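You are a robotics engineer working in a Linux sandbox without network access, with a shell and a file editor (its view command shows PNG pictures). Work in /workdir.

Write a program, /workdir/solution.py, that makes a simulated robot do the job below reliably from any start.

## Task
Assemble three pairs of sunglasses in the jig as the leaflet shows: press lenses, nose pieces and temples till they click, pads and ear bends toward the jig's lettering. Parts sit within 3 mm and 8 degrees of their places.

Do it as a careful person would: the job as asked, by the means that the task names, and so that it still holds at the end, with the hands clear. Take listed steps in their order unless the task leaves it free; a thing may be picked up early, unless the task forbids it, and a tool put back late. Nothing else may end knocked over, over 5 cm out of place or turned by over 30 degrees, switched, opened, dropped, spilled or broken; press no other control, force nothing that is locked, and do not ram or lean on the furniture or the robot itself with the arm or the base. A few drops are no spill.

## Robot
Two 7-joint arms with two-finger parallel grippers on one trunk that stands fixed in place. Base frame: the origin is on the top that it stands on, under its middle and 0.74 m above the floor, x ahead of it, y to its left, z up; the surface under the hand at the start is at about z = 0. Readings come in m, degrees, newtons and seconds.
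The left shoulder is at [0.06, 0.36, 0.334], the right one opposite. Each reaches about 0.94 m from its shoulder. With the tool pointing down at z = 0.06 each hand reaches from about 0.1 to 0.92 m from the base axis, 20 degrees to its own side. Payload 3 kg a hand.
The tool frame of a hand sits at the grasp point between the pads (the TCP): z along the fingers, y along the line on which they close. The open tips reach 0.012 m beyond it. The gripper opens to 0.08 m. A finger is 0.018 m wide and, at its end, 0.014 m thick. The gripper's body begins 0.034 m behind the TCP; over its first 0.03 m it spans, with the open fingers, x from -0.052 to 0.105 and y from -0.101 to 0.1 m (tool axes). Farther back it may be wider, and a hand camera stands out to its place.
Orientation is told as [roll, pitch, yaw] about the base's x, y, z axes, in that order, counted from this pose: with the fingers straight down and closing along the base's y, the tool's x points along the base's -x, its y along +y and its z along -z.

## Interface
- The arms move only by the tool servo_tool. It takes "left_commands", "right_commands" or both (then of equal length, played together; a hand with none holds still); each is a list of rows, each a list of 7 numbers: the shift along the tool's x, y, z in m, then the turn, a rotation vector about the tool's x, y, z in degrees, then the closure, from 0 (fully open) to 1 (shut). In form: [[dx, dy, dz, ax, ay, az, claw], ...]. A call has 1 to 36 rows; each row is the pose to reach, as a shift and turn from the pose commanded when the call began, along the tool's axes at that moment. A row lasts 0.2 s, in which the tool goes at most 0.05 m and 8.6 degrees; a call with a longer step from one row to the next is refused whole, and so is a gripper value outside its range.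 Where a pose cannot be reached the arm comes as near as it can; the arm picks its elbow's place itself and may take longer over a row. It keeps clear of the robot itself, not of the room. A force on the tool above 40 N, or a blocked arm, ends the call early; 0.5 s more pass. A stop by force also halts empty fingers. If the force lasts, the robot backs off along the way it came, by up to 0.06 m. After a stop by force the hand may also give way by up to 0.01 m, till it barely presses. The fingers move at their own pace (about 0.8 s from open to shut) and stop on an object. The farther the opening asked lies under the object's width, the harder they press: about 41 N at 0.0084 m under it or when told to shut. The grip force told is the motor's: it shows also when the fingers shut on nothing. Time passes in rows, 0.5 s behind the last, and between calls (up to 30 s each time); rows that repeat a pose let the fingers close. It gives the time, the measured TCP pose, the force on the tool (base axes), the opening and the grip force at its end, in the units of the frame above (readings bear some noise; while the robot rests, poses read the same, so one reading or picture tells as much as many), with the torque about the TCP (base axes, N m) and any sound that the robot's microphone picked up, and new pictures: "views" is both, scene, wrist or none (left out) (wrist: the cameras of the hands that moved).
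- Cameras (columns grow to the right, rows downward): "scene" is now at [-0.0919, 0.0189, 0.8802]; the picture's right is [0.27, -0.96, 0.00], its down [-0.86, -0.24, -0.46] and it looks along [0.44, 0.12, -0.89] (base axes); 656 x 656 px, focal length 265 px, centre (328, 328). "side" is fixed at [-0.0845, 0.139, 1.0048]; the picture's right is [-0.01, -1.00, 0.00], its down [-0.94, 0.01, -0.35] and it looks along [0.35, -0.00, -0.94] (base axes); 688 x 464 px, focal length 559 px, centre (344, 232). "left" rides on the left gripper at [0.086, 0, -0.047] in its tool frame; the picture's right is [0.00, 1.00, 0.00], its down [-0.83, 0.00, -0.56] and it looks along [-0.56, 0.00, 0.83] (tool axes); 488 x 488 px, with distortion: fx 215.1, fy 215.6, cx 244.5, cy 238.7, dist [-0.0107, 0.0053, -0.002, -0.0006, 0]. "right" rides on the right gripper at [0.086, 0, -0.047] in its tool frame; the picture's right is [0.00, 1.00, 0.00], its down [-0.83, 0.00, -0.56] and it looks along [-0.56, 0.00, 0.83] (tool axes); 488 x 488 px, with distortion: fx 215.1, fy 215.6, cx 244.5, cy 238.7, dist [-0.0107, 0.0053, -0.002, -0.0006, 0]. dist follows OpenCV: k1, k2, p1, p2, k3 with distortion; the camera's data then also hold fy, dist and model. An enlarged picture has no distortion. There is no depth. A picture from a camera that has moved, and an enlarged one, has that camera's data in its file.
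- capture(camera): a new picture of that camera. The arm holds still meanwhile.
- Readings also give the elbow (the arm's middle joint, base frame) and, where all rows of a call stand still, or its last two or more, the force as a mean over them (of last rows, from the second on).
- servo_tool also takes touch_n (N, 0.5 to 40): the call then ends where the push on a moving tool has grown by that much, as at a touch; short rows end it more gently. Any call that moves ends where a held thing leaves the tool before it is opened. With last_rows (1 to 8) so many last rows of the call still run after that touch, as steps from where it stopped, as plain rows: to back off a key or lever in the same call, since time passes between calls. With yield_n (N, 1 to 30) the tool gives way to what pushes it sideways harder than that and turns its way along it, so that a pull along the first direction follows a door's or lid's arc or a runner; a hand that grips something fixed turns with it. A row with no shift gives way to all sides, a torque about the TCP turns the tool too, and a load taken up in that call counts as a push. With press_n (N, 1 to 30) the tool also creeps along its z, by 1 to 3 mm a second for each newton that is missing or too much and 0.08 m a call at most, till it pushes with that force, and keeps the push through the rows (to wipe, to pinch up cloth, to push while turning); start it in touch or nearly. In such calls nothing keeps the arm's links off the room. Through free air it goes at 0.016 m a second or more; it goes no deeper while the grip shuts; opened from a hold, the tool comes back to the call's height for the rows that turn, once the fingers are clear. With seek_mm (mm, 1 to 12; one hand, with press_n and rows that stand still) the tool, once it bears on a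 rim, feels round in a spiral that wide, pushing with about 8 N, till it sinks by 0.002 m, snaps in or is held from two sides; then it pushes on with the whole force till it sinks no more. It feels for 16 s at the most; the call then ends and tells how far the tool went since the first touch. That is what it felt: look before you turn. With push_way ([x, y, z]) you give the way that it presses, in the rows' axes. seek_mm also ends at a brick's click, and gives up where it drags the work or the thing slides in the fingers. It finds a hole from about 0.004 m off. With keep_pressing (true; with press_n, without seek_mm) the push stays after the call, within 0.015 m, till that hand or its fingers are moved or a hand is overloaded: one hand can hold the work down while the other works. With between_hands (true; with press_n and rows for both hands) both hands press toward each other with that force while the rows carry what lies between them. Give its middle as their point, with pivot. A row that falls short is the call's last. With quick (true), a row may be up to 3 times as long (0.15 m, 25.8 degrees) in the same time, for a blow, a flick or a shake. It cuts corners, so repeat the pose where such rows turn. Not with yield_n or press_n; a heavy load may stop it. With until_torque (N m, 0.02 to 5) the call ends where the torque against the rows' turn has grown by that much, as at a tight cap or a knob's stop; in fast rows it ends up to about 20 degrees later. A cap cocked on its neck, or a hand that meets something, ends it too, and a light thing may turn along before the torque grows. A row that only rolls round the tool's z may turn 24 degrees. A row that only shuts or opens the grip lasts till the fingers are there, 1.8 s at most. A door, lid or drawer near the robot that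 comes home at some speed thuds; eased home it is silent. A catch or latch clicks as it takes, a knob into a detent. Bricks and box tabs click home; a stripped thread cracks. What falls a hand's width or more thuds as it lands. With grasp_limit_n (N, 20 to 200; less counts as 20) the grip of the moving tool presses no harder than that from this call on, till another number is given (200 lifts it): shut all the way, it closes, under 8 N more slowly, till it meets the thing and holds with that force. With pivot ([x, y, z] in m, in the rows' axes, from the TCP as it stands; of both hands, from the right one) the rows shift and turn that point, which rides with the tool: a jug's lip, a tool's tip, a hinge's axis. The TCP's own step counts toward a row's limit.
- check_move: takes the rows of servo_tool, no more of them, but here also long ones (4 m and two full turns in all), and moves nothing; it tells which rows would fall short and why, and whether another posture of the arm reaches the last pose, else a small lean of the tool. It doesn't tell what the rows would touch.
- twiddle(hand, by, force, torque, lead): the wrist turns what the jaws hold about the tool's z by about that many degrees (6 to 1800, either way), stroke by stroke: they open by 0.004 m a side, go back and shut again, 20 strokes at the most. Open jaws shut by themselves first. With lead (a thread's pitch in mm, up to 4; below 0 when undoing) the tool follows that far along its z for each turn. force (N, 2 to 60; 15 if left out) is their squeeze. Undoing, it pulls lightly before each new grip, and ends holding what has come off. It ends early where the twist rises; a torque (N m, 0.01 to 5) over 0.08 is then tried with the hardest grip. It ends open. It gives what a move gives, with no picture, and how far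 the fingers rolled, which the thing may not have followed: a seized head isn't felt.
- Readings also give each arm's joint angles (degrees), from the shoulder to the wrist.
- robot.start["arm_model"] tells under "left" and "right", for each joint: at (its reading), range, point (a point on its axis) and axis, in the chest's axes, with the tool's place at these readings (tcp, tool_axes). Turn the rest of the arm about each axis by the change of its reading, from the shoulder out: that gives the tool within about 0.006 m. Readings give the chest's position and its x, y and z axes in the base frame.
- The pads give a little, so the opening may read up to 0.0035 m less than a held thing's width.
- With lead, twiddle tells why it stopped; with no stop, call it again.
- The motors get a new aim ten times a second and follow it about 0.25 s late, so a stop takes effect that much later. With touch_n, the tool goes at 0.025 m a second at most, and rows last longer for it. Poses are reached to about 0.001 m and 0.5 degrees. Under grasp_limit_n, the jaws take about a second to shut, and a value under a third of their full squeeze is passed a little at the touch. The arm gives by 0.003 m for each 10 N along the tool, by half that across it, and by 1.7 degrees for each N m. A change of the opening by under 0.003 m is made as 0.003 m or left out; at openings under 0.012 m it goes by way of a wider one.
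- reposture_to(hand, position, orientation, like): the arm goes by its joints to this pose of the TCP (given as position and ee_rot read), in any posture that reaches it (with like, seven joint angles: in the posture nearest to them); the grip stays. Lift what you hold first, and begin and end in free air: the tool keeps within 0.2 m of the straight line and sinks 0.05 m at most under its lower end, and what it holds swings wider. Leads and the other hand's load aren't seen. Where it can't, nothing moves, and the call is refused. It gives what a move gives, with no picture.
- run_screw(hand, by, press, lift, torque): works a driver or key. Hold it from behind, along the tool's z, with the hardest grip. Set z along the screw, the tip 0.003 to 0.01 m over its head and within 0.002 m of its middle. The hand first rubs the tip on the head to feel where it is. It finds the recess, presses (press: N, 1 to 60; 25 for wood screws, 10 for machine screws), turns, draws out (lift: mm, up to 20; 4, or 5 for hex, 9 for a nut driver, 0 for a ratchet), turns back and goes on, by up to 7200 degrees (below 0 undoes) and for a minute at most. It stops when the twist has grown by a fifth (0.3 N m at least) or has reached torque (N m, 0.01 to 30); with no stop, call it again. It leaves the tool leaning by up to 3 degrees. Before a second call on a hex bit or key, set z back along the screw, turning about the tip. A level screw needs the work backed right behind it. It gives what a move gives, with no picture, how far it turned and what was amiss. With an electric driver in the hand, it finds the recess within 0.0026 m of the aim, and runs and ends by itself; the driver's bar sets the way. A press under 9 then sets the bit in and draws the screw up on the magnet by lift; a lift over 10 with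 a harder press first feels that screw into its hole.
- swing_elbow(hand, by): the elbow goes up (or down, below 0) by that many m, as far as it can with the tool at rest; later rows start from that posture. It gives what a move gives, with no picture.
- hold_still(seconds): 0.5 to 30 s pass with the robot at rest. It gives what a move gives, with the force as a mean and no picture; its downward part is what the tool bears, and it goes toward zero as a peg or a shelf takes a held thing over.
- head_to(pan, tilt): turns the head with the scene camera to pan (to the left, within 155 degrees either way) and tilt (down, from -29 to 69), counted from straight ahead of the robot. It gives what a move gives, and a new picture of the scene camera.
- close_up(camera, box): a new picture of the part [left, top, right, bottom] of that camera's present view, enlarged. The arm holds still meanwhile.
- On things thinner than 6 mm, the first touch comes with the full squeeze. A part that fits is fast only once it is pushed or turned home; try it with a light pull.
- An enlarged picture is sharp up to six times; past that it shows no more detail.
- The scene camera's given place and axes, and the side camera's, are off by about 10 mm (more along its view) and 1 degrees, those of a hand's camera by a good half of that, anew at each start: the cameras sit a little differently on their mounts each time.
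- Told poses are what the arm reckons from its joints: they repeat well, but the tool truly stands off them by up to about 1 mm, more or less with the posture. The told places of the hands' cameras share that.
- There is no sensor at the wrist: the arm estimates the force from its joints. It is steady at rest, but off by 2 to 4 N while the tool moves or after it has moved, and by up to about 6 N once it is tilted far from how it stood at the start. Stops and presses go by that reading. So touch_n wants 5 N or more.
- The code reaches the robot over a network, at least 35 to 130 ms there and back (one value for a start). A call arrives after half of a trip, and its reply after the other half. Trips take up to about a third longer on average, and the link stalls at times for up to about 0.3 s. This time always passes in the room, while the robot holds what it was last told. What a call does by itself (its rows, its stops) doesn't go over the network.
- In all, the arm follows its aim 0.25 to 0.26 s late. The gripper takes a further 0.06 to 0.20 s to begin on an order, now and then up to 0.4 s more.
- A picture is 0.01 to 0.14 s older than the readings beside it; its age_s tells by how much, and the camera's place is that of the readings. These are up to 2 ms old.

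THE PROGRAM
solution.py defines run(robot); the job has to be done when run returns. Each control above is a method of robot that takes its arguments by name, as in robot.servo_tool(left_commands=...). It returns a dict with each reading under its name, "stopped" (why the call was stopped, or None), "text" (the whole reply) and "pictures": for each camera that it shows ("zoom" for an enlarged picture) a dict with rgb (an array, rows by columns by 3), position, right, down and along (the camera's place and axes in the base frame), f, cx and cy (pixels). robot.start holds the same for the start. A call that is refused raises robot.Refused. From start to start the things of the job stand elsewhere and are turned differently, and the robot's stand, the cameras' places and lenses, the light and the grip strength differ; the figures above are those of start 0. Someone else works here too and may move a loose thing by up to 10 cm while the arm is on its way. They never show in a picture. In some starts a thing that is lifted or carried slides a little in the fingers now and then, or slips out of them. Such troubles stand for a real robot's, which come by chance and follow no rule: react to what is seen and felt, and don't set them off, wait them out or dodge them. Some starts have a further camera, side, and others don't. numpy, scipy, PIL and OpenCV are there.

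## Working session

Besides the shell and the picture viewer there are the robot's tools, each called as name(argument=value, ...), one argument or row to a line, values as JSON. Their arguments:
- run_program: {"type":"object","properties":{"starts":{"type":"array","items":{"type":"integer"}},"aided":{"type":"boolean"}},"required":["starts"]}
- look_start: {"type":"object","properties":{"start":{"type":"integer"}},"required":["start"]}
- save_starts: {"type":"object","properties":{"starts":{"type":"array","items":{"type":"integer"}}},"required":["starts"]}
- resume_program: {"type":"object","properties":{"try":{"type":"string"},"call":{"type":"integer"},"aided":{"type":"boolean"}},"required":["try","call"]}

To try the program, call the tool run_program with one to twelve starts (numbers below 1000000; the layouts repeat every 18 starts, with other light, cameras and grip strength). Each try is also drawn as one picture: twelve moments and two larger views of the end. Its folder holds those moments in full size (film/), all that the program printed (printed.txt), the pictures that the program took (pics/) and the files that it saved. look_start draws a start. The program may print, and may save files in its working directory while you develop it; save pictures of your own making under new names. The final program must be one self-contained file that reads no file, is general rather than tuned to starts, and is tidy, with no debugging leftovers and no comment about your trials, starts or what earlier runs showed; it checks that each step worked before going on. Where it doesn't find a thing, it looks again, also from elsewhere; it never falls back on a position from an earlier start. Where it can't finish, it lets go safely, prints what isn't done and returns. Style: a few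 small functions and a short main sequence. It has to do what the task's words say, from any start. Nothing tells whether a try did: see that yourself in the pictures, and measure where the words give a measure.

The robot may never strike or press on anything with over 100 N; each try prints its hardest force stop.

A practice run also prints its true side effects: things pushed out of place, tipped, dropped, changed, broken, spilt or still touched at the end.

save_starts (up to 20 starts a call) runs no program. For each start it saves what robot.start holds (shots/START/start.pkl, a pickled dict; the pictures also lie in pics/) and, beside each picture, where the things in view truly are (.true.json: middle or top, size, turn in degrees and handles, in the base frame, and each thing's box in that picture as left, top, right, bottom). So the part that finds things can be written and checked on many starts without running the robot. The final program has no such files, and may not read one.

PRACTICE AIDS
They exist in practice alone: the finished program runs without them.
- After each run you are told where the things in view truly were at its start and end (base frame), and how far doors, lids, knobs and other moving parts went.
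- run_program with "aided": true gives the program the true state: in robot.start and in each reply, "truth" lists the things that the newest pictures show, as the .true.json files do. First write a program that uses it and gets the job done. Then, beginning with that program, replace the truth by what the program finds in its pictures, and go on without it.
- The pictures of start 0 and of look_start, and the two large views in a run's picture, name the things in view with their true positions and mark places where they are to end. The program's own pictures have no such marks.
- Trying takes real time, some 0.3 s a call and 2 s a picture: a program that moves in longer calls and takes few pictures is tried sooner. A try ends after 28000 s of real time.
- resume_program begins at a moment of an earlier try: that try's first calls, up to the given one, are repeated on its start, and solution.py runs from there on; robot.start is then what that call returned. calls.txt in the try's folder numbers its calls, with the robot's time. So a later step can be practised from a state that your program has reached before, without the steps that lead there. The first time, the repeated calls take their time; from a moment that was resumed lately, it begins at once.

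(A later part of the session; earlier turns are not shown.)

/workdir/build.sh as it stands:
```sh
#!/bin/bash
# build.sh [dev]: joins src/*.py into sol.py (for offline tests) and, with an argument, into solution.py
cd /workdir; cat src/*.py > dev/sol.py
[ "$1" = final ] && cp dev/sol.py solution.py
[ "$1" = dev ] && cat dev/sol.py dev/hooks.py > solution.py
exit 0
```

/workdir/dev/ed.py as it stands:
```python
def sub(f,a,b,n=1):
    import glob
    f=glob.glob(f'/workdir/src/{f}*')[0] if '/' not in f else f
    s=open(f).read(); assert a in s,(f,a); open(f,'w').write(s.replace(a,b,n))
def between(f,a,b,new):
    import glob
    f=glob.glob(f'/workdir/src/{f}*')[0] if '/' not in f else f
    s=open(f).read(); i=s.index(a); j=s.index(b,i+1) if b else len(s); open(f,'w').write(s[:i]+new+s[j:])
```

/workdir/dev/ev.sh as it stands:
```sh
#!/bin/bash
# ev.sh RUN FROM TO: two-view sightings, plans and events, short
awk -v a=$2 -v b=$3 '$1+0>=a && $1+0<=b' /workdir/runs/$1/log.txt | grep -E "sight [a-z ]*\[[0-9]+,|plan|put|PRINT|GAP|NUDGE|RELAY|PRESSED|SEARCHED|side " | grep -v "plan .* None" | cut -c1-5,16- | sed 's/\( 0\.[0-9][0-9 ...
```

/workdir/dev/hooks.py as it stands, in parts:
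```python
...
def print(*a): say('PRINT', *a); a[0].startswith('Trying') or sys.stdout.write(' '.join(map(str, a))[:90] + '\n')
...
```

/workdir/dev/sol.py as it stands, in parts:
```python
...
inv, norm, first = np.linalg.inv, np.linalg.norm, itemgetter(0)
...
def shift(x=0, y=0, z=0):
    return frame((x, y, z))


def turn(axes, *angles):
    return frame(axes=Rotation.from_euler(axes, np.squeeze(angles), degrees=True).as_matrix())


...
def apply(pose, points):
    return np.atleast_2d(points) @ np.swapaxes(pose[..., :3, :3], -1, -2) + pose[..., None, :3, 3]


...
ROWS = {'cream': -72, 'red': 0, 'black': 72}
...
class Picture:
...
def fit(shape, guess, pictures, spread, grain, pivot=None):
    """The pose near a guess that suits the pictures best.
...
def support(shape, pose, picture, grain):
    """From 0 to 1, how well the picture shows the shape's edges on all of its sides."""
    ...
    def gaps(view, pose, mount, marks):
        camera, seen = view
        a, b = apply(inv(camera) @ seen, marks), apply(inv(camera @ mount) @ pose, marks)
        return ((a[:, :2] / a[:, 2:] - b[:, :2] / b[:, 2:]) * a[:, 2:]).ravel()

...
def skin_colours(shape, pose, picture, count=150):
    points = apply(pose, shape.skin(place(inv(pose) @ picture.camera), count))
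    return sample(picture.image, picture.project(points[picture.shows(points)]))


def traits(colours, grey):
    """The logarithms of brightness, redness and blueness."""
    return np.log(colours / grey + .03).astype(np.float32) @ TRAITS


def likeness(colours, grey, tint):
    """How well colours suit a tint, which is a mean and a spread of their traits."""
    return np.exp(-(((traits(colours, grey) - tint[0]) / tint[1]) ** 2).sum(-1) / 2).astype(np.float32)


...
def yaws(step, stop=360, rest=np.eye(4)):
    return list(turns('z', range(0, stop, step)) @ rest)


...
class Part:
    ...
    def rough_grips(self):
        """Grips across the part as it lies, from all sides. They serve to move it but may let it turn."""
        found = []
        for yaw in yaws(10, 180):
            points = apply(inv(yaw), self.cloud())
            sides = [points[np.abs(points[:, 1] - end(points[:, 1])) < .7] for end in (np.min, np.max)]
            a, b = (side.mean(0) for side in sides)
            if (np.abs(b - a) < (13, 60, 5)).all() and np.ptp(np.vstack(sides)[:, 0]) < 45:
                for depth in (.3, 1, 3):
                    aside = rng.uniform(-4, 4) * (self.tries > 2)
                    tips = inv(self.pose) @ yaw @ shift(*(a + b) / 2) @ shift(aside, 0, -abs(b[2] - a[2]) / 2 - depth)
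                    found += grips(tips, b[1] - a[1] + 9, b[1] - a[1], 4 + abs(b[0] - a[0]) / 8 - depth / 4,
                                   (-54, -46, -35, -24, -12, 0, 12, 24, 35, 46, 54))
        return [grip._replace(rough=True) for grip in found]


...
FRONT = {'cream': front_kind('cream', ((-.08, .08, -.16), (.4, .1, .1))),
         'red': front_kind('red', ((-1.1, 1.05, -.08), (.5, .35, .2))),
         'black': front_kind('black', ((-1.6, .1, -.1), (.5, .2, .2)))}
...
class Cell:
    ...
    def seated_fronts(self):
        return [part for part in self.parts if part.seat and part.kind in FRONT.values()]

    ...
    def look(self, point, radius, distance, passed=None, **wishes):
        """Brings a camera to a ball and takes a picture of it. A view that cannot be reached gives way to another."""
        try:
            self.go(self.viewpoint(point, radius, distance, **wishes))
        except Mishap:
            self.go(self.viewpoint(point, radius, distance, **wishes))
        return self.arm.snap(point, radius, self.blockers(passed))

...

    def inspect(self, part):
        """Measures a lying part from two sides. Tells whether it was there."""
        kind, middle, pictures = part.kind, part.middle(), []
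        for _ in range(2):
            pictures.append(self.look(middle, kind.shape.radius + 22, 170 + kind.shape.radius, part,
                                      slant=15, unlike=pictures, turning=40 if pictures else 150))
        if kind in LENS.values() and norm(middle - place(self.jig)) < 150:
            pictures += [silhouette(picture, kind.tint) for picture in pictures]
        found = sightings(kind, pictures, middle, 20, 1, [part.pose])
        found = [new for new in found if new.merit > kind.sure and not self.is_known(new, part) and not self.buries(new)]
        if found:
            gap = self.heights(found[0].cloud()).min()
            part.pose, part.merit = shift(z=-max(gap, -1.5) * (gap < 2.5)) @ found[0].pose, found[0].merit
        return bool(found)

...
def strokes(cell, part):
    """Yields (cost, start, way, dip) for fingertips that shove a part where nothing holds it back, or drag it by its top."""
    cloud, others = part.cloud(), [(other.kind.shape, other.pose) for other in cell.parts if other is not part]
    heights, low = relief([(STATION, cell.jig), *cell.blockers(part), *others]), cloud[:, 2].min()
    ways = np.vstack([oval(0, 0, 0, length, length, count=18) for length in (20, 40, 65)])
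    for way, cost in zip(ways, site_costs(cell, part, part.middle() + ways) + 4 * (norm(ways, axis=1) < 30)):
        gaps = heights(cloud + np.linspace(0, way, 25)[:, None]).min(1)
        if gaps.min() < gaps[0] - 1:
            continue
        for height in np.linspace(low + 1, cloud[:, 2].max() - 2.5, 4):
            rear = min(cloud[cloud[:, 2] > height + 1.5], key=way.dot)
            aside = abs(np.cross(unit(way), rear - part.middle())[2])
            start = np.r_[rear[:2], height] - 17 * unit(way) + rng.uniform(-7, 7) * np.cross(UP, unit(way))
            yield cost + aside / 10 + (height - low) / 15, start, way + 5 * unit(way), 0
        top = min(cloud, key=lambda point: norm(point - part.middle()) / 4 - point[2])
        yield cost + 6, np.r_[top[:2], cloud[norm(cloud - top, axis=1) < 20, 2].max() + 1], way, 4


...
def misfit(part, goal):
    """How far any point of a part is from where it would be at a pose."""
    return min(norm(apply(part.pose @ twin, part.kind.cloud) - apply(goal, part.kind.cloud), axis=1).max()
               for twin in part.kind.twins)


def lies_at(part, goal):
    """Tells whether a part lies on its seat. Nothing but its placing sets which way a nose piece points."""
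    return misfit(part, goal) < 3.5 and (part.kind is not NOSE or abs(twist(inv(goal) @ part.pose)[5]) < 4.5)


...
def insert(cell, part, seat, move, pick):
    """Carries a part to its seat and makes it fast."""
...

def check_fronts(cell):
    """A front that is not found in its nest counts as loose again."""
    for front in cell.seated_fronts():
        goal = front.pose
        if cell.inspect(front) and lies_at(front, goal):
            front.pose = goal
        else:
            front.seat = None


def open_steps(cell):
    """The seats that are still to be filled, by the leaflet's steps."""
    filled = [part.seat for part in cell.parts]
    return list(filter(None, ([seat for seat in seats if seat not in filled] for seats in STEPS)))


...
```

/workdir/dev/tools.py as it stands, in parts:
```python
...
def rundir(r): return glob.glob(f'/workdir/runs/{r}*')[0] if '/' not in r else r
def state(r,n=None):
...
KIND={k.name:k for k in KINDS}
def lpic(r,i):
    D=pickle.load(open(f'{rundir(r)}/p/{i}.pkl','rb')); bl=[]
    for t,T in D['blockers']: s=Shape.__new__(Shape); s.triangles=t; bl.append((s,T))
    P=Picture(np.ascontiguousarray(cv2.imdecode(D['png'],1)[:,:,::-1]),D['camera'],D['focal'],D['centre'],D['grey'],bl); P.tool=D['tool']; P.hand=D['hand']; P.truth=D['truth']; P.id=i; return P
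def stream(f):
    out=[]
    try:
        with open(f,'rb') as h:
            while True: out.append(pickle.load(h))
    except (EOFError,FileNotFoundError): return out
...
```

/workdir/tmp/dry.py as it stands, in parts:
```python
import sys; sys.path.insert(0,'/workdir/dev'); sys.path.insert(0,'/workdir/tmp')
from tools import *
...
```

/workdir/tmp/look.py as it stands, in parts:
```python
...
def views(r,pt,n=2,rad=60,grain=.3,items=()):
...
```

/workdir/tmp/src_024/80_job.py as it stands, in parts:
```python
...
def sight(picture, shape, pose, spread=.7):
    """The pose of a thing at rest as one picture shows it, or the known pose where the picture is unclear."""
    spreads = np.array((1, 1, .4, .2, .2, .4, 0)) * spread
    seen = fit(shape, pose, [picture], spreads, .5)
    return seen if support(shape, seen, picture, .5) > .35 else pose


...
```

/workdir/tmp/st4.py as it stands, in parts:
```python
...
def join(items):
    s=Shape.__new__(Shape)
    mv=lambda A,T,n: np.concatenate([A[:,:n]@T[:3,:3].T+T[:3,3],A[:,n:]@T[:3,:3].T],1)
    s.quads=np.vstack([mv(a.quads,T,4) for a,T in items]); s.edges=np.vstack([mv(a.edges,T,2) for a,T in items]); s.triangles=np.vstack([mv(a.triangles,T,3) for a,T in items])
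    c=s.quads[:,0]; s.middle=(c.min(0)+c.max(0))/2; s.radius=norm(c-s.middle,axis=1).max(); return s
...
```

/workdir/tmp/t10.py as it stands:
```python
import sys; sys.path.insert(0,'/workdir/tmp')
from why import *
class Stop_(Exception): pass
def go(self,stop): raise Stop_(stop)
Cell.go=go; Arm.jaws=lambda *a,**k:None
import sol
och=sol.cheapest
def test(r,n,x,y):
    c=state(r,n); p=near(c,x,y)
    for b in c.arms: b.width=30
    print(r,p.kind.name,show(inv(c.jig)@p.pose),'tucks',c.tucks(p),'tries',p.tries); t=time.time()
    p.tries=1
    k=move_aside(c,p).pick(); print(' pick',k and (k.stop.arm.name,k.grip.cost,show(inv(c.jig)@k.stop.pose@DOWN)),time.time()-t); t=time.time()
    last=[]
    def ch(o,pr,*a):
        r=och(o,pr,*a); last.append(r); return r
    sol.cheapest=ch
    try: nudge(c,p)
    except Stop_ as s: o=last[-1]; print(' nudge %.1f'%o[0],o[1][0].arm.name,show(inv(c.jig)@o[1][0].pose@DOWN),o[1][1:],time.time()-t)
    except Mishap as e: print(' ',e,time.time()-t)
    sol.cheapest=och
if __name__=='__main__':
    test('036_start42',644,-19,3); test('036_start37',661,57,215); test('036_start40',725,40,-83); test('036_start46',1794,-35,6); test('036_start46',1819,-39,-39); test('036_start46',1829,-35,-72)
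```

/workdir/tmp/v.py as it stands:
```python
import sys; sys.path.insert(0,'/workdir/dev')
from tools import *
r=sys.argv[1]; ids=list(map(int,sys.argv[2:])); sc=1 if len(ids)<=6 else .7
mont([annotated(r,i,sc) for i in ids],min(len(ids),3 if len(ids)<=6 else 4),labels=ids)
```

View /workdir/tmp/a.png

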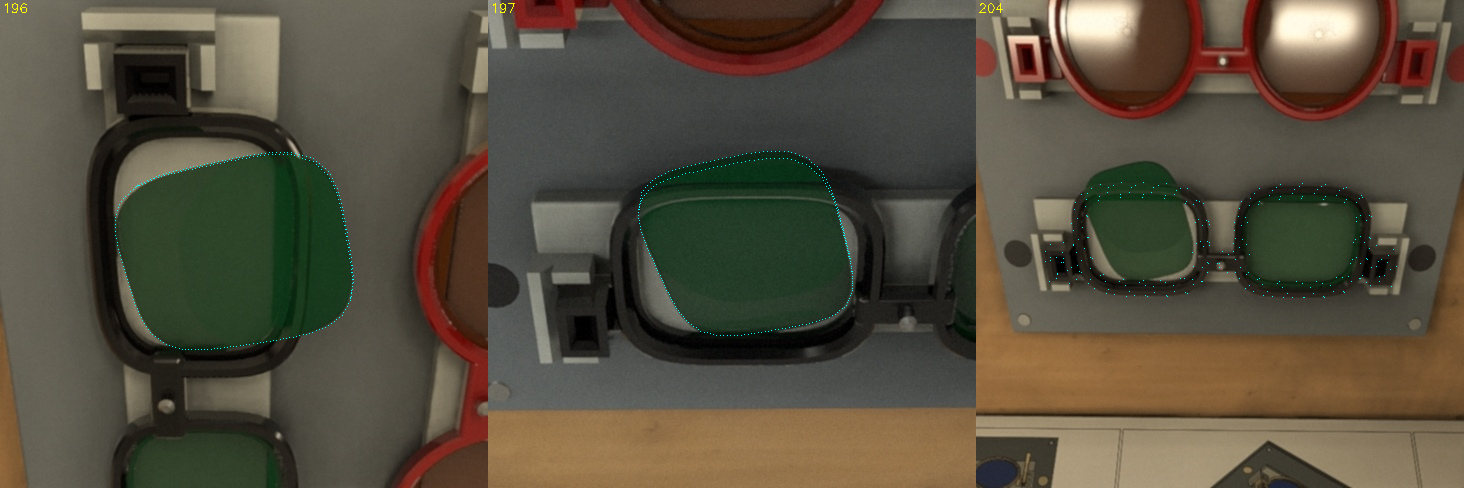

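```bash
cd /workdir && python - <<'EOF'
import sys; sys.path.insert(0,'/workdir/dev')
from ed import *
sub('40','''        """Grips across the part as it lies, from all sides. They serve to move it but may let it turn."""
        found = []
        for yaw in yaws(10, 180):
            points = apply(inv(yaw), self.cloud())
''','''        """Grips across the part as it lies, or across its upper portion. They serve to move it but may let it turn."""
        found, cloud = [], self.cloud()
        for yaw, share in product(yaws(10, 180), (0, .6)):
            points = apply(inv(yaw), cloud[cloud[:, 2] >= np.quantile(cloud[:, 2], share)])
''')
sub('40',"4 + abs(b[0] - a[0]) / 8 - depth / 4,","4 + 9 * share + abs(b[0] - a[0]) / 8 - depth / 4,")
sub('80',"        if gaps.min() < gaps[0] - 1:","        if gaps[0] - gaps.min() > max(1, part.tries / 2 - 1):")
sub('80',"        if cell.inspect(front) and lies_at(front, goal):","        if cell.inspect(front) and misfit(front, goal) < 6:")
EOF
./build.sh; cat > tmp/t13.py <<'EOF'
import sys; sys.path.insert(0,'/workdir/tmp')
from t10 import *
for n in (583,591,779,785,1022,1036): test('037_start40',n+8,64,-32)
test('036_start42',644,-19,3); test('036_start37',661,57,215)
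EOF
python tmp/t13.py; grep -A1 "sight .* front \[[0-9]*," runs/037_start{38,70,65,67,71,73}/log.txt | grep -B0 "sight" | awk '$2+0>700 || $1+0>700' | sed 's/\( 0\.[0-9][0-9]\)\( 0\.[0-9][0-9]\)*/\1/; s/runs.037_//; s/  */ /g' | cut -c1-140 | tail -32
```

```text
037_start40 green lens [ 63.1 -35.7  18.2] [ 12.1  -1.9 106.8] tucks False tries 2
 pick ('left', np.float64(11.27467114312036), '[ 60.1 -36.4  32.3] [ 0.  24.  -0.1]') 5.328677177429199
  a green lens cannot be moved from where it lies 0.21296072006225586
037_start40 green lens [ 63.1 -35.7  18.2] [ 12.1  -1.9 106.8] tucks False tries 2
 pick ('left', np.float64(11.27467114312036), '[ 60.1 -36.4  32.3] [ 0.  24.  -0.1]') 5.438827753067017
  a green lens cannot be moved from where it lies 0.23591279983520508
037_start40 green lens [ 64.9 -32.5  17.7] [ 10.8  -2.3 103.8] tucks False tries 3
 pick None 6.280134677886963
  a green lens cannot be moved from where it lies 0.23519372940063477
037_start40 green lens [ 64.9 -32.5  17.7] [ 10.8  -2.3 103.8] tucks False tries 3
 pick None 6.2947304248809814
  a green lens cannot be moved from where it lies 0.22670841217041016
037_start40 green lens [ 65.9 -32.5  17.6] [ 11.4  -0.5 102.7] tucks False tries 6
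 pick None 7.470414876937866
  a green lens cannot be moved from where it lies 0.22215843200683594
037_start40 green lens [ 64.3 -32.7  17.4] [  9.4  -3.8 103.9] tucks False tries 8
 pick None 7.1463541984558105
  a green lens cannot be moved from where it lies 0.21262574195861816
036_start42 nose piece [-19.8   3.6  16.8] [ -4.3 -14.4  30.4] tucks False tries 3
 pick None 17.89485740661621
 nudge 13.3 right [-4.8 18.7 32.4] [-0.   0.  -0.1] (array([-19.15, -16.07,   0.  ]), 0) 0.43323540687561035
036_start37 black temple [ 56.8 216.   10.1] [  90.2    1.4 -143.5] tucks False tries 2
 pick None 1.5706579685211182
 nudge 16.7 left [ 20.5 270.7  25. ] [ 0. -0. 15.] (array([ 11.29, -64.01,   0.  ]), 4) 3.2548575401306152
start38/log.txt:1020 1982 522 sight black front [234, 235] 0.37 [72.1 -1. 12.8][-0.2 -0.1 -0.2] TRUE d[-1.2 -0.9 -0. ] tilt 0
start70/log.txt: 781 1458 309 sight black front [171, 172] 0.26 [73. 1. 12.6][ 1.2 -1.4 -0. ] TRUE d[ 0.6 -0.1 -0.6] tilt 0
start70/log.txt: 786 1467 313 sight cream front [173, 174] 0.38 [-71.5 1.5 14.2][ 0.2 -0.2 0. ] TRUE d[0.3 0.5 1. ] tilt 0
start70/log.txt: 793 1480 316 sight red front [175, 176] 0.35 [ 1.3 0.1 12.1][ 0.2 -0.4 0.1] TRUE d[ 1.1 -0.9 -1.1] tilt 0
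start70/log.txt: 798 1490 320 sight black front [177, 178] 0.36 [72.1 0.1 12.4][ 0.1 0.2 -0.1] TRUE d[-0. -0.8 -0.8] tilt 0
start70/log.txt: 823 1534 325 sight black front [182, 183] 0.25 [71.6 0.6 20.9][-179.5 -2.8 0. ] TRUE d[-0.3 -0.3 -4.7] tilt 0
start70/log.txt: 831 1548 329 sight black front [185, 186] 0.24 [73.9 1.2 11.3][ 0.7 -1.9 0.2] TRUE d[ 1.5 0.2 -1.9] tilt 0
start70/log.txt: 935 1726 365 sight cream front [218, 219] 0.38 [-72.2 1.2 14.4][ 0.3 0.6 -0. ] TRUE d[-0.4 0.2 1.2] tilt 0
start70/log.txt: 939 1734 369 sight red front [220, 221] 0.37 [ 0.5 0.8 14.4][ 0.4 0.5 -0. ] TRUE d[ 0.3 -0.2 1.2] tilt 0
start70/log.txt: 963 1772 381 sight black front [231, 232] 0.36 [71.8 0.2 12.7][-0.1 0.2 0.1] TRUE d[-0.4 -0.7 -0.5] tilt 0
start70/log.txt: 970 1785 384 sight black front [233, 234] 0.25 [72. -0. 13.3][-1.2 -1. 0.4] TRUE d[-0.3 -0.8 0.1] tilt 0
start70/log.txt: 978 1798 389 sight black front [236, 237] 0.30 [72.8 1.3 13.6][ 0.3 -0.7 0.1] TRUE d[0.5 0.3 0.4] tilt 0
start70/log.txt: 985 1810 393 sight black front [238, 239] 0.29 [72.7 0.3 11.5][ 0.2 -0.5 0.3] TRUE d[ 0.5 -0.7 -1.7] tilt 0
start70/log.txt: 990 1819 396 sight black front [240, 241] 0.33 [71.9 0.1 12.9][-0. -0.4 0.1] TRUE d[-0.4 -0.8 -0.3] tilt 0
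start70/log.txt:1193 2162 416 sight cream front [270, 271] 0.33 [-71.4 0.7 14.1][ 0.1 -0.1 -0. ] TRUE d[ 0.4 -0.3 0.9] tilt 0
start70/log.txt:1197 2168 419 sight red front [272, 273] 0.34 [ 1. 1.2 14.1][ 0.1 -0.5 -0.1] TRUE d[0.7 0.2 0.9] tilt 0
start70/log.txt:1202 2178 422 sight black front [274, 275] 0.28 [72.3 1.2 12.8][ 1. 0.3 -0.5] TRUE d[ 0.2 0.1 -0.4] tilt 0
start65/log.txt:1013 1923 301 sight red front [189, 190] 0.37 [-0.1 0.6 12.6][-0.2 -0.2 0.1] TRUE d[-0.2 0.5 0.5] tilt 0
start65/log.txt:1018 1933 305 sight black front [191, 192] 0.30 [71.6 0.9 12. ][ 0.6 1. -0.4] TRUE d[-0.4 0.7 -0.1] tilt 0
start65/log.txt:1025 1948 308 sight cream front [193, 194] 0.33 [-71.9 -0.5 12.5][ 0.3 -0.7 -0.1] TRUE d[-0.1 -0.5 0.4] tilt 0
start67/log.txt: 996 1813 329 sight red front [190, 191] 0.35 [ 0.4 -0.3 11.4][-0.2 -0.6 -0.4] TRUE d[-0.7 -0.8 -0.5] tilt 0
start67/log.txt:1000 1819 333 sight cream front [192, 193] 0.37 [-72. -0.4 12.4][-0.1 -0.1 0.2] TRUE d[-1.1 -1.2 0.5] tilt 0
start67/log.txt:1005 1830 336 sight black front [194, 195] 0.30 [72.3 -0.7 12.4][ 0.2 -0.2 -0. ] TRUE d[-0.7 -0.9 0.5] tilt 0
start71/log.txt: 736 1396 274 sight black front [147, 148] 0.38 [73.2 -0. 13.3][ 0.1 0. -0.1] TRUE d[ 0.9 -0. 0.4] tilt 0
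start71/log.txt: 743 1409 278 sight red front [149, 150] 0.38 [-0.3 -0.1 12.1][-0.2 -0.5 -0.1] TRUE d[-0.6 -0.2 -0.8] tilt 0
start71/log.txt: 747 1415 282 sight cream front [151, 152] 0.37 [-71.8 -0.2 12.6][-0. -0.5 0. ] TRUE d[-0.1 -0.4 -0.3] tilt 0
start71/log.txt:1688 3151 847 sight black front [433, 434] 0.28 [72.3 0.3 13.9][ 0.1 0.1 -0.3] TRUE d[0.1 0.3 1. ] tilt 0
start71/log.txt:1692 3158 851 sight red front [435, 436] 0.35 [ 0.7 0.3 13.2][ 0. -0.6 -0.3] TRUE d[0.4 0.2 0.2] tilt 0
start71/log.txt:1697 3166 854 sight cream front [437, 438] 0.36 [-70.8 -0.3 13.3][ 0.1 -0.4 -0.1] TRUE d[ 0.9 -0.5 0.4] tilt 0
start73/log.txt: 784 1490 239 sight red front [141, 142] 0.32 [-0.7 -0.4 11.9][ 0.2 2.4 -0.4] TRUE d[-0.9 0.4 -0.8] tilt 0
start73/log.txt: 789 1501 243 sight black front [143, 144] 0.27 [71.9 -1.1 11.5][ 0.6 1.3 -0.6] TRUE d[-0.5 -0.4 -1.2] tilt 0
start73/log.txt: 796 1515 247 sight cream front [145, 146] 0.33 [-71.6 -0.4 12.7][-0.1 -0.5 -0.3] TRUE d[-0.2 0.6 0. ] tilt 0
```

```bash
cd /workdir && cat > tmp/t14.py <<'EOF'
import sys; sys.path.insert(0,'/workdir/tmp')
from why import *
def sup(c,col,pics):
    k=FRONT[col]; g=c.jig@shift(ROWS[col],0,13)
    T=fit(k.shape,g,pics,(1,1,1,.5,.5,.5,0),k.grain)
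    return [round(float(support(k.shape,T,p,k.grain)),2) for p in pics]
for r in ['037_start70','037_start73','037_start38','037_start40','037_start67','037_start65']:
    c=state(r); out=[]
    for name,ids,f in stream(rundir(r)+'/sight.pkl'):
        if 'front' in name and len(ids)==2 and ids[0]>120:
            out.append((name[0],max(sup(c,name.split()[0],[lpic(r,i) for i in ids]))))
    print(r,' '.join('%s%.2f'%o for o in out))
r='036_start40'; c=state(r)
for name,ids,f in stream(rundir(r)+'/sight.pkl'):
    if 'lens' in name and len(ids)==4 and 180<ids[0]<230: print(ids[:2],sup(c,'black',[lpic(r,i) for i in ids[:2]]),end=' ')
print()
for r in ['037_start70','037_start73','037_start38']:   # calibration views: empty or cluttered nests
    c=state(r); print(r,[max(sup(c,col,[lpic(r,i),lpic(r,i+1)])) for col in ROWS for i in (4,6,11)])
EOF
python tmp/t14.py; dev/ev.sh 037_start70 700 1010 | grep -v "sight .* front" | head -60
```

```text
037_start70 b0.57 c0.60 r0.67 b0.59 b0.56 b0.58 c0.57 r0.62 b0.61 b0.55 b0.56 b0.54 b0.58 c0.55 r0.56 b0.57
037_start73 r0.60 b0.47 c0.43
037_start38 r0.63 c0.60 b0.63 r0.72 c0.63 b0.44 b0.44 b0.42 r0.70 c0.62 b0.45 b0.35 b0.38 b0.39 b0.42 r0.62 c0.61 b0.63
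037_start40 c0.60 r0.61 b0.55 c0.50 r0.63 b0.48 c0.59 c0.52 c0.52 r0.59 b0.48 c0.55 r0.62 b0.53 c0.55 r0.62 b0.49 c0.51 r0.61 b0.46 c0.53 r0.60 b0.47 c0.51 r0.55 b0.48
037_start67 r0.59 c0.55 b0.58
037_start65 r0.60 b0.57 c0.64
[185, 186] [0.14, 0.18] [187, 188] [0.12, 0.16] [203, 204] [0.09, 0.1] [205, 206] [0.05, 0.09] [218, 219] [0.0, 0.0] [220, 221] [0.0, 0.0] 
037_start70 [0.1, 0.13, 0.12, 0.19, 0.13, 0.18, 0.1, 0.1, 0.09]
037_start73 [0.09, 0.12, 0.11, 0.07, 0.12, 0.12, 0.1, 0.11, 0.13]
037_start38 [0.09, 0.11, 0.11, 0.06, 0.09, 0.08, 0.09, 0.12, 0.13]
 705 sight N [156, 157] 0.44 [80 -0 25][0 1 -0]  tilt 0
 709 sight N [158, 159] 0.50 [80 -0 25][0 0 -0]  tilt 0
 718 PRESSED N True
 722 sight N [160, 161] 0.39 [-167 -24 5][-90 18 -136]  tilt 0
 722 plan N right cost 4 open 31 rough pick [-163 -20 15 ][0 -24 130]
 732  goal [-168 57 6][-28 9 -135]
 739 GAP N 5.3
 747 sight N [164, 165] 0.47 [-166 62 5][-0 0 -169]  tilt 0
 747 plan N right cost 0 open 30 pick [-157 62 14][0 -0 28]
 755  goal [8 0 23][0 0 0]
 763 GAP N 1.2
 775 sight N [169, 170] 0.45 [9 0 26][0 0 -0]  tilt 0
 775 a N does not lie on its seat.
 798 plan black front right cost 2 open 56 pick [72 -32 26][0 -0 89]
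 806  goal [72 0 13][0 0 0]
 812 GAP black front -0.6
 823 a black front is no longer where it was.
 930 SEARCHED missing ['black front']
 963 SEARCHED missing []
 970 a black front is no longer where it was.
 978 SEARCHED missing []
 994 sight N [242, 243] 0.46 [9 -0 25][0 0 -0]  tilt 0
 998 sight N [244, 245] 0.46 [9 -0 25][0 0 -0]  tilt 0
1010 PRESSED N True
1010 plan cream temple right cost 0 open 22 pick [60 343 119 ][0 -6 89]
```

```bash
cd /workdir && python - <<'EOF'
import sys; sys.path.insert(0,'/workdir/dev')
from ed import *
sub('70','''    def inspect(self, part):
        """Measures a lying part from two sides. Tells whether it was there."""
        kind, middle, pictures = part.kind, part.middle(), []
        for _ in range(2):
            pictures.append(self.look(middle, kind.shape.radius + 22, 170 + kind.shape.radius, part,
                                      slant=15, unlike=pictures, turning=40 if pictures else 150))
''','''    def views(self, part):
        """Pictures of a lying part from two sides."""
        radius, pictures = part.kind.shape.radius, []
        for turning in (150, 40):
            pictures.append(self.look(part.middle(), radius + 22, radius + 170, part, slant=15, unlike=pictures, turning=turning))
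        return pictures

    def inspect(self, part):
        """Measures a lying part. Tells whether it was there."""
        kind, middle, pictures = part.kind, part.middle(), self.views(part)
''')
between('80',"def check_fronts(cell):","def open_steps",'''def check_fronts(cell):
    """A front whose edges do not show in its nest counts as loose again."""
    for front in cell.seated_fronts():
        kind, pictures = front.kind, cell.views(front)
        pose = fit(kind.shape, front.pose, pictures, (1, 1, 1, .5, .5, .5, 0), kind.grain)
        if max(support(kind.shape, pose, picture, kind.grain) for picture in pictures) < .25:
            front.seat = None


''')
EOF
./build.sh; N=$(grep "WORK nose" runs/037_start71/log.txt | head -1 | awk '{print $1}'); dev/ev.sh 037_start71 $N 1480 | grep -v "sight .* front" | head -120
```

```text
 493 PRESSED green lens True
 497 sight N [107, 108] 0.41 [-169 140 5][-0 0 -179]  tilt 0
 497 plan N left cost 0 open 30 pick [-161 142 14][0 -0 -17]
 505  goal [-64 0 23][0 0 -0]
 513 GAP N 1.9
 525 sight N [112, 113] 0.42 [-63 -0 24][-0 1 0]  tilt 0
 536 PRESSED N True
 540 sight N [114, 115] 0.40 [-160 25 5][0 0 43]  tilt 0
 540 plan N right cost 0 open 30 pick [-167 20 14][0 0 61]
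 550  goal [8 0 23][0 0 -0]
 556 GAP N 1.2
 564 sight N [119, 120] 0.51 [7 0 25 ][0 -0 0]  tilt 0
 578 PRESSED N True
 583 sight N [121, 122] 0.40 [139 -145 4][1 0 -108]  tilt 180
 583 plan N right cost 3 open 31 rough pick [138 -139 13][-0 -0 -0]
 592  goal [-165 145 4][0 0 90]
 598 GAP N -0.2
 611 sight N [125, 126] 0.45 [-164 144 6][0 0 91]  tilt 180
 611 plan N left cost 0 open 30 pick [-166 135 14][-0 -0 -71]
 619  goal [80 0 23][-0 0 0]
 626 GAP N 0.3
 638 sight N [130, 131] 0.36 [81 -0 23][1 0 2]  tilt 180
 644 PRESSED N False
 659 PRESSED N False
 659 a N did not click.
 664 sight N [132, 133] 0.47 [80 0 23][-179 -0 0]  tilt 180
 664 plan N right cost 4 open 31 rough pick [74 -1 33][-0 46 109]
 672  goal [-170 140 6][-110 16 173]
 680 GAP N 4.7
 693 sight N [136, 137] 0.24 [-169 143 6][-91 21 -177]  tilt 90
 693 a N is no longer where it was.
 700 sight N [139, 140] 0.50 [-63 -0 24][1 0 -0]  tilt 0
 705 sight N [141, 142] 0.33 [-169 143 6][89 18 -178]  tilt 90
 705 SEARCHED missing []
 709 sight N [143, 144] 0.33 [-169 143 5][89 18 -178]  tilt 90
 709 plan N left cost 4 open 31 rough pick [-163 144 14][0 -24 -90]
 719  goal [-167 15 6][28 8 -131]
 727 GAP N 3.1
 752 sight N [153, 154] 0.46 [-158 11 5][-0 0 -131]  tilt 180
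 752 plan N right cost 0 open 30 pick [-154 18 14][1 -0 30]
 760  goal [80 0 23][0 0 -0]
 768 GAP N 0.9
 779 sight N [158, 159] 0.33 [81 0 25][0 0 1]  tilt 180
 794 PRESSED N False
 810 PRESSED N False
 810 a N did not click.
 815 sight N [160, 161] 0.44 [81 -0 24][-179 0 -0]  tilt 180
 815 plan N left cost 4 open 31 rough pick [74 -2 34][-0 46 -110]
 824  goal [-163 135 6][110 16 -83]
 831 GAP N 2.1
 844 sight N [164, 165] 0.21 [-161 134 4][90 18 -90]  tilt 90
 844 a N is no longer where it was.
 851 sight N [167, 168] 0.19 [-162 134 6][-89 14 -90]  tilt 90
 855 sight N [169, 170] 0.11 [-82 59 15][74 10 -92]  tilt 0
 859 sight N [171, 172] 0.15 [-62 66 28 ][92 15 -0]  tilt 0
 863 sight N [173, 174] 0.09 [-59 72 13][86 -22 1]  tilt 0
 867 sight N [175, 176] 0.10 [-73 65 28][-89 30 -177]  tilt 0
 880 sight N [181, 182] 0.48 [-64 -0 23][0 0 0]  tilt 0
 887 sight N [183, 184] 0.14 [-80 -60 11][56 -0 90]  tilt 0
 891 sight N [185, 186] 0.12 [-77 -70 27][-79 -59 174]  tilt 0
 895 sight N [187, 188] 0.19 [-68 -68 42][50 -88 48]  tilt 0
 903 sight N [191, 192] 0.15 [-4 69 25][81 -56 -178]  tilt 0
 908 sight N [193, 194] 0.12 [62 69 16][2 -5 170]  tilt 0
 924 sight N [198, 199] 0.08 [-325 349 17][-24 -1 -173]  tilt 90
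 931 sight N [201, 202] 0.48 [7 0 24 ][0 0 0]  tilt 0
 935 sight N [203, 204] 0.14 [-10 -70 7][104 -3 -90]  tilt 0
 984 SEARCHED missing ['N']
1004 sight N [226, 227] 0.23 [161 -220 6][90 17 -168]  tilt 0
1015 sight N [230, 231] 0.53 [7 0 24 ][1 -1 0]  tilt 0
1019 sight N [232, 233] 0.14 [-10 -59 14 ][103 12 93]  tilt 0
1023 sight N [234, 235] 0.45 [-63 -0 23][0 -0 -0]  tilt 0
1027 sight N [236, 237] 0.52 [7 -0 23][0 -0 0]  tilt 0
1031 sight N [238, 239] 0.49 [7 -0 23][0 -0 0]  tilt 0
1035 sight N [240, 241] 0.15 [-82 -59 15][105 10 93]  tilt 0
1039 sight N [242, 243] 0.47 [-63 -0 24][0 -0 0]  tilt 0
1046 sight N [245, 246] 0.13 [61 -0 7][104 -2 177]  tilt 0
1053 sight N [248, 249] 0.35 [-161 140 16][-87 -81 -92]  tilt 90
1053 SEARCHED missing []
1058 sight N [250, 251] 0.38 [-162 139 14][-85 -89 -95]  tilt 90
1058 plan N right cost 4 open 28 rough pick [-160 139 14 ][0 35 -0]
1062 a N is no longer where it was.
1070 sight N [254, 255] 0.21 [-162 134 5 ][-90 16 -90]  tilt 90
1074 sight N [256, 257] 0.20 [-162 134 4][-90 20 -90]  tilt 90
1080 sight N [259, 260] 0.22 [-162 134 4][-89 20 -90]  tilt 90
1087 sight N [262, 263] 0.48 [-63 -0 23][-0 0 0]  tilt 0
1091 sight N [264, 265] 0.07 [-112 36 5][86 14 -90 ]  tilt 0
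1095 sight N [266, 267] 0.14 [-65 69 31][-90 16 -0]  tilt 0
1101 sight N [269, 270] 0.17 [-162 134 5][89 17 -90]  tilt 90
1117 sight N [276, 277] 0.16 [-57 -70 15 ][-111 13 -7]  tilt 0
1121 sight N [278, 279] 0.17 [-82 -66 24][41 -83 -40]  tilt 0
1125 sight N [280, 281] 0.12 [-9 -72 5][-78 1 -89]  tilt 0
1135 sight N [284, 285] 0.45 [7 -0 23][1 -0 1]  tilt 0
1140 sight N [286, 287] 0.07 [62 70 5 ][-9 30 166]  tilt 0
1161 sight N [292, 293] 0.10 [-9 -73 9][17 -4 -102]  tilt 0
1227 SEARCHED missing ['N']
1238 sight N [313, 314] 0.02 [2 -459 3][58 -18 8]  tilt 0
1257 sight N [321, 322] 0.18 [-8 -65 -1][-169 76 10]  tilt 0
1261 sight N [323, 324] 0.13 [-82 -59 7][79 -9 92]  tilt 0
1268 sight N [326, 327] 0.16 [-10 -59 7][-100 -8 92]  tilt 0
1272 sight N [328, 329] 0.16 [61 -76 6][-83 16 -90]  tilt 0
1276 sight N [330, 331] 0.11 [-10 -71 7][-78 9 -87]  tilt 0
1285 sight N [334, 335] 0.43 [-63 -0 23][0 -0 0]  tilt 0
1289 sight N [336, 337] 0.13 [-9 61 3][-78 9 -88]  tilt 0
1296 sight N [339, 340] 0.53 [7 -0 23][0 -0 0]  tilt 0
1300 sight N [341, 342] 0.11 [62 -0 7][-77 11 178]  tilt 0
1304 sight N [343, 344] 0.49 [7 0 23][0 0 0]  tilt 0
1311 sight N [346, 347] 0.22 [-162 134 5][-89 17 -90]  tilt 90
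1315 sight N [348, 349] 0.20 [-162 134 5][-90 17 -90]  tilt 90
1322 sight N [351, 352] 0.21 [-162 134 5][-90 16 -90]  tilt 90
1334 sight N [355, 356] 0.09 [-291 340 31 ][24 12 -23]  tilt 90
1364 SEARCHED missing ['N']
1364 a N was not found.
1387 sight N [373, 374] 0.07 [161 -219 4][-35 25 -175]  tilt 0
1404 sight N [377, 378] 0.11 [-74 -68 19][6 -7 -176]  tilt 0
1414 sight N [382, 383] 0.52 [-63 -0 24][1 -0 -0]  tilt 0
1418 sight N [384, 385] 0.08 [-110 36 5][85 17 -92 ]  tilt 0
1422 sight N [386, 387] 0.12 [-63 67 32 ][88 3 -2]  tilt 0
1426 sight N [388, 389] 0.54 [8 -0 24][0 -0 0]  tilt 0
1433 sight N [391, 392] 0.02 [67 -10 16][-14 24 51]  tilt 0
1437 sight N [393, 394] 0.09 [69 69 14][-54 67 31 ]  tilt 0
```

```bash
cd /workdir && cat > tmp/t15.py <<'EOF'
import sys; sys.path.insert(0,'/workdir/tmp')
from why import *
def parts(kind,T,P):
    col=skin_colours(kind.shape,T,P); tr=traits(col,P.grey)
    return 'sup %.2f suit %.2f tr %s'%(support(kind.shape,T,P,max(kind.grain,.35)),likeness(col,P.grey,kind.tint).sum()/max(len(col),10),np.median(tr,0).round(2))
if __name__=='__main__':
  r=sys.argv[1]; want=set(map(int,sys.argv[2:]))
  for name,ids,f in stream(rundir(r)+'/sight.pkl'):
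    if len(ids)>1 and ids[0] in want and f:
        print(ids,'%.2f'%f[0][0],' | '.join(parts(KIND[name],f[0][1],lpic(r,i)) for i in ids[:2]))
EOF
python tmp/t15.py 037_start71 136 141 143 164 167 254 259 346 248 226 153 169 171 187; python tmp/v.py 037_start71 164 165 254 255 248 249
```

```text
[136, 137] 0.24 sup 0.35 suit 0.50 tr [-0.1   0.04 -0.03] | sup 0.39 suit 0.47 tr [-0.11  0.05 -0.03]
[141, 142] 0.33 sup 0.49 suit 0.51 tr [-0.04  0.04 -0.03] | sup 0.52 suit 0.43 tr [-0.15  0.04 -0.03]
[143, 144] 0.33 sup 0.54 suit 0.43 tr [-0.1   0.05 -0.04] | sup 0.52 suit 0.43 tr [-0.14  0.04 -0.03]
[153, 154] 0.46 sup 0.67 suit 0.58 tr [ 0.    0.03 -0.02] | sup 0.55 suit 0.56 tr [ 0.06  0.04 -0.02]
[164, 165] 0.21 sup 0.46 suit 0.67 tr [ 0.13  0.04 -0.02] | sup 0.30 suit 0.22 tr [-0.33  0.05 -0.04]
[167, 168] 0.19 sup 0.44 suit 0.27 tr [-0.27  0.05 -0.04] | sup 0.40 suit 0.20 tr [-0.32  0.05 -0.04]
[169, 170] 0.11 sup 0.20 suit 0.28 tr [-0.24  0.   -0.01] | sup 0.21 suit 0.39 tr [-0.14  0.01 -0.01]
[171, 172] 0.15 sup 0.35 suit 0.06 tr [-0.44  0.07 -0.16] | sup 0.52 suit 0.24 tr [-0.13  0.06 -0.14]
[187, 188] 0.19 sup 0.53 suit 0.12 tr [-0.29  0.07 -0.15] | sup 0.33 suit 0.35 tr [-0.02  0.02 -0.04]
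[226, 227] 0.23 sup 0.35 suit 0.45 tr [-0.09  0.06 -0.05] | sup 0.39 suit 0.39 tr [-0.11  0.06 -0.06]
[248, 249] 0.35 sup 0.44 suit 0.68 tr [-0.01  0.04 -0.01] | sup 0.46 suit 0.65 tr [ 0.12  0.04 -0.02]
[254, 255] 0.21 sup 0.42 suit 0.27 tr [-0.28  0.05 -0.04] | sup 0.45 suit 0.29 tr [-0.2   0.05 -0.04]
[259, 260] 0.22 sup 0.42 suit 0.27 tr [-0.25  0.05 -0.04] | sup 0.38 suit 0.30 tr [-0.18  0.05 -0.05]
[346, 347] 0.22 sup 0.41 suit 0.30 tr [-0.22  0.05 -0.05] | sup 0.46 suit 0.30 tr [-0.22  0.05 -0.04]
```

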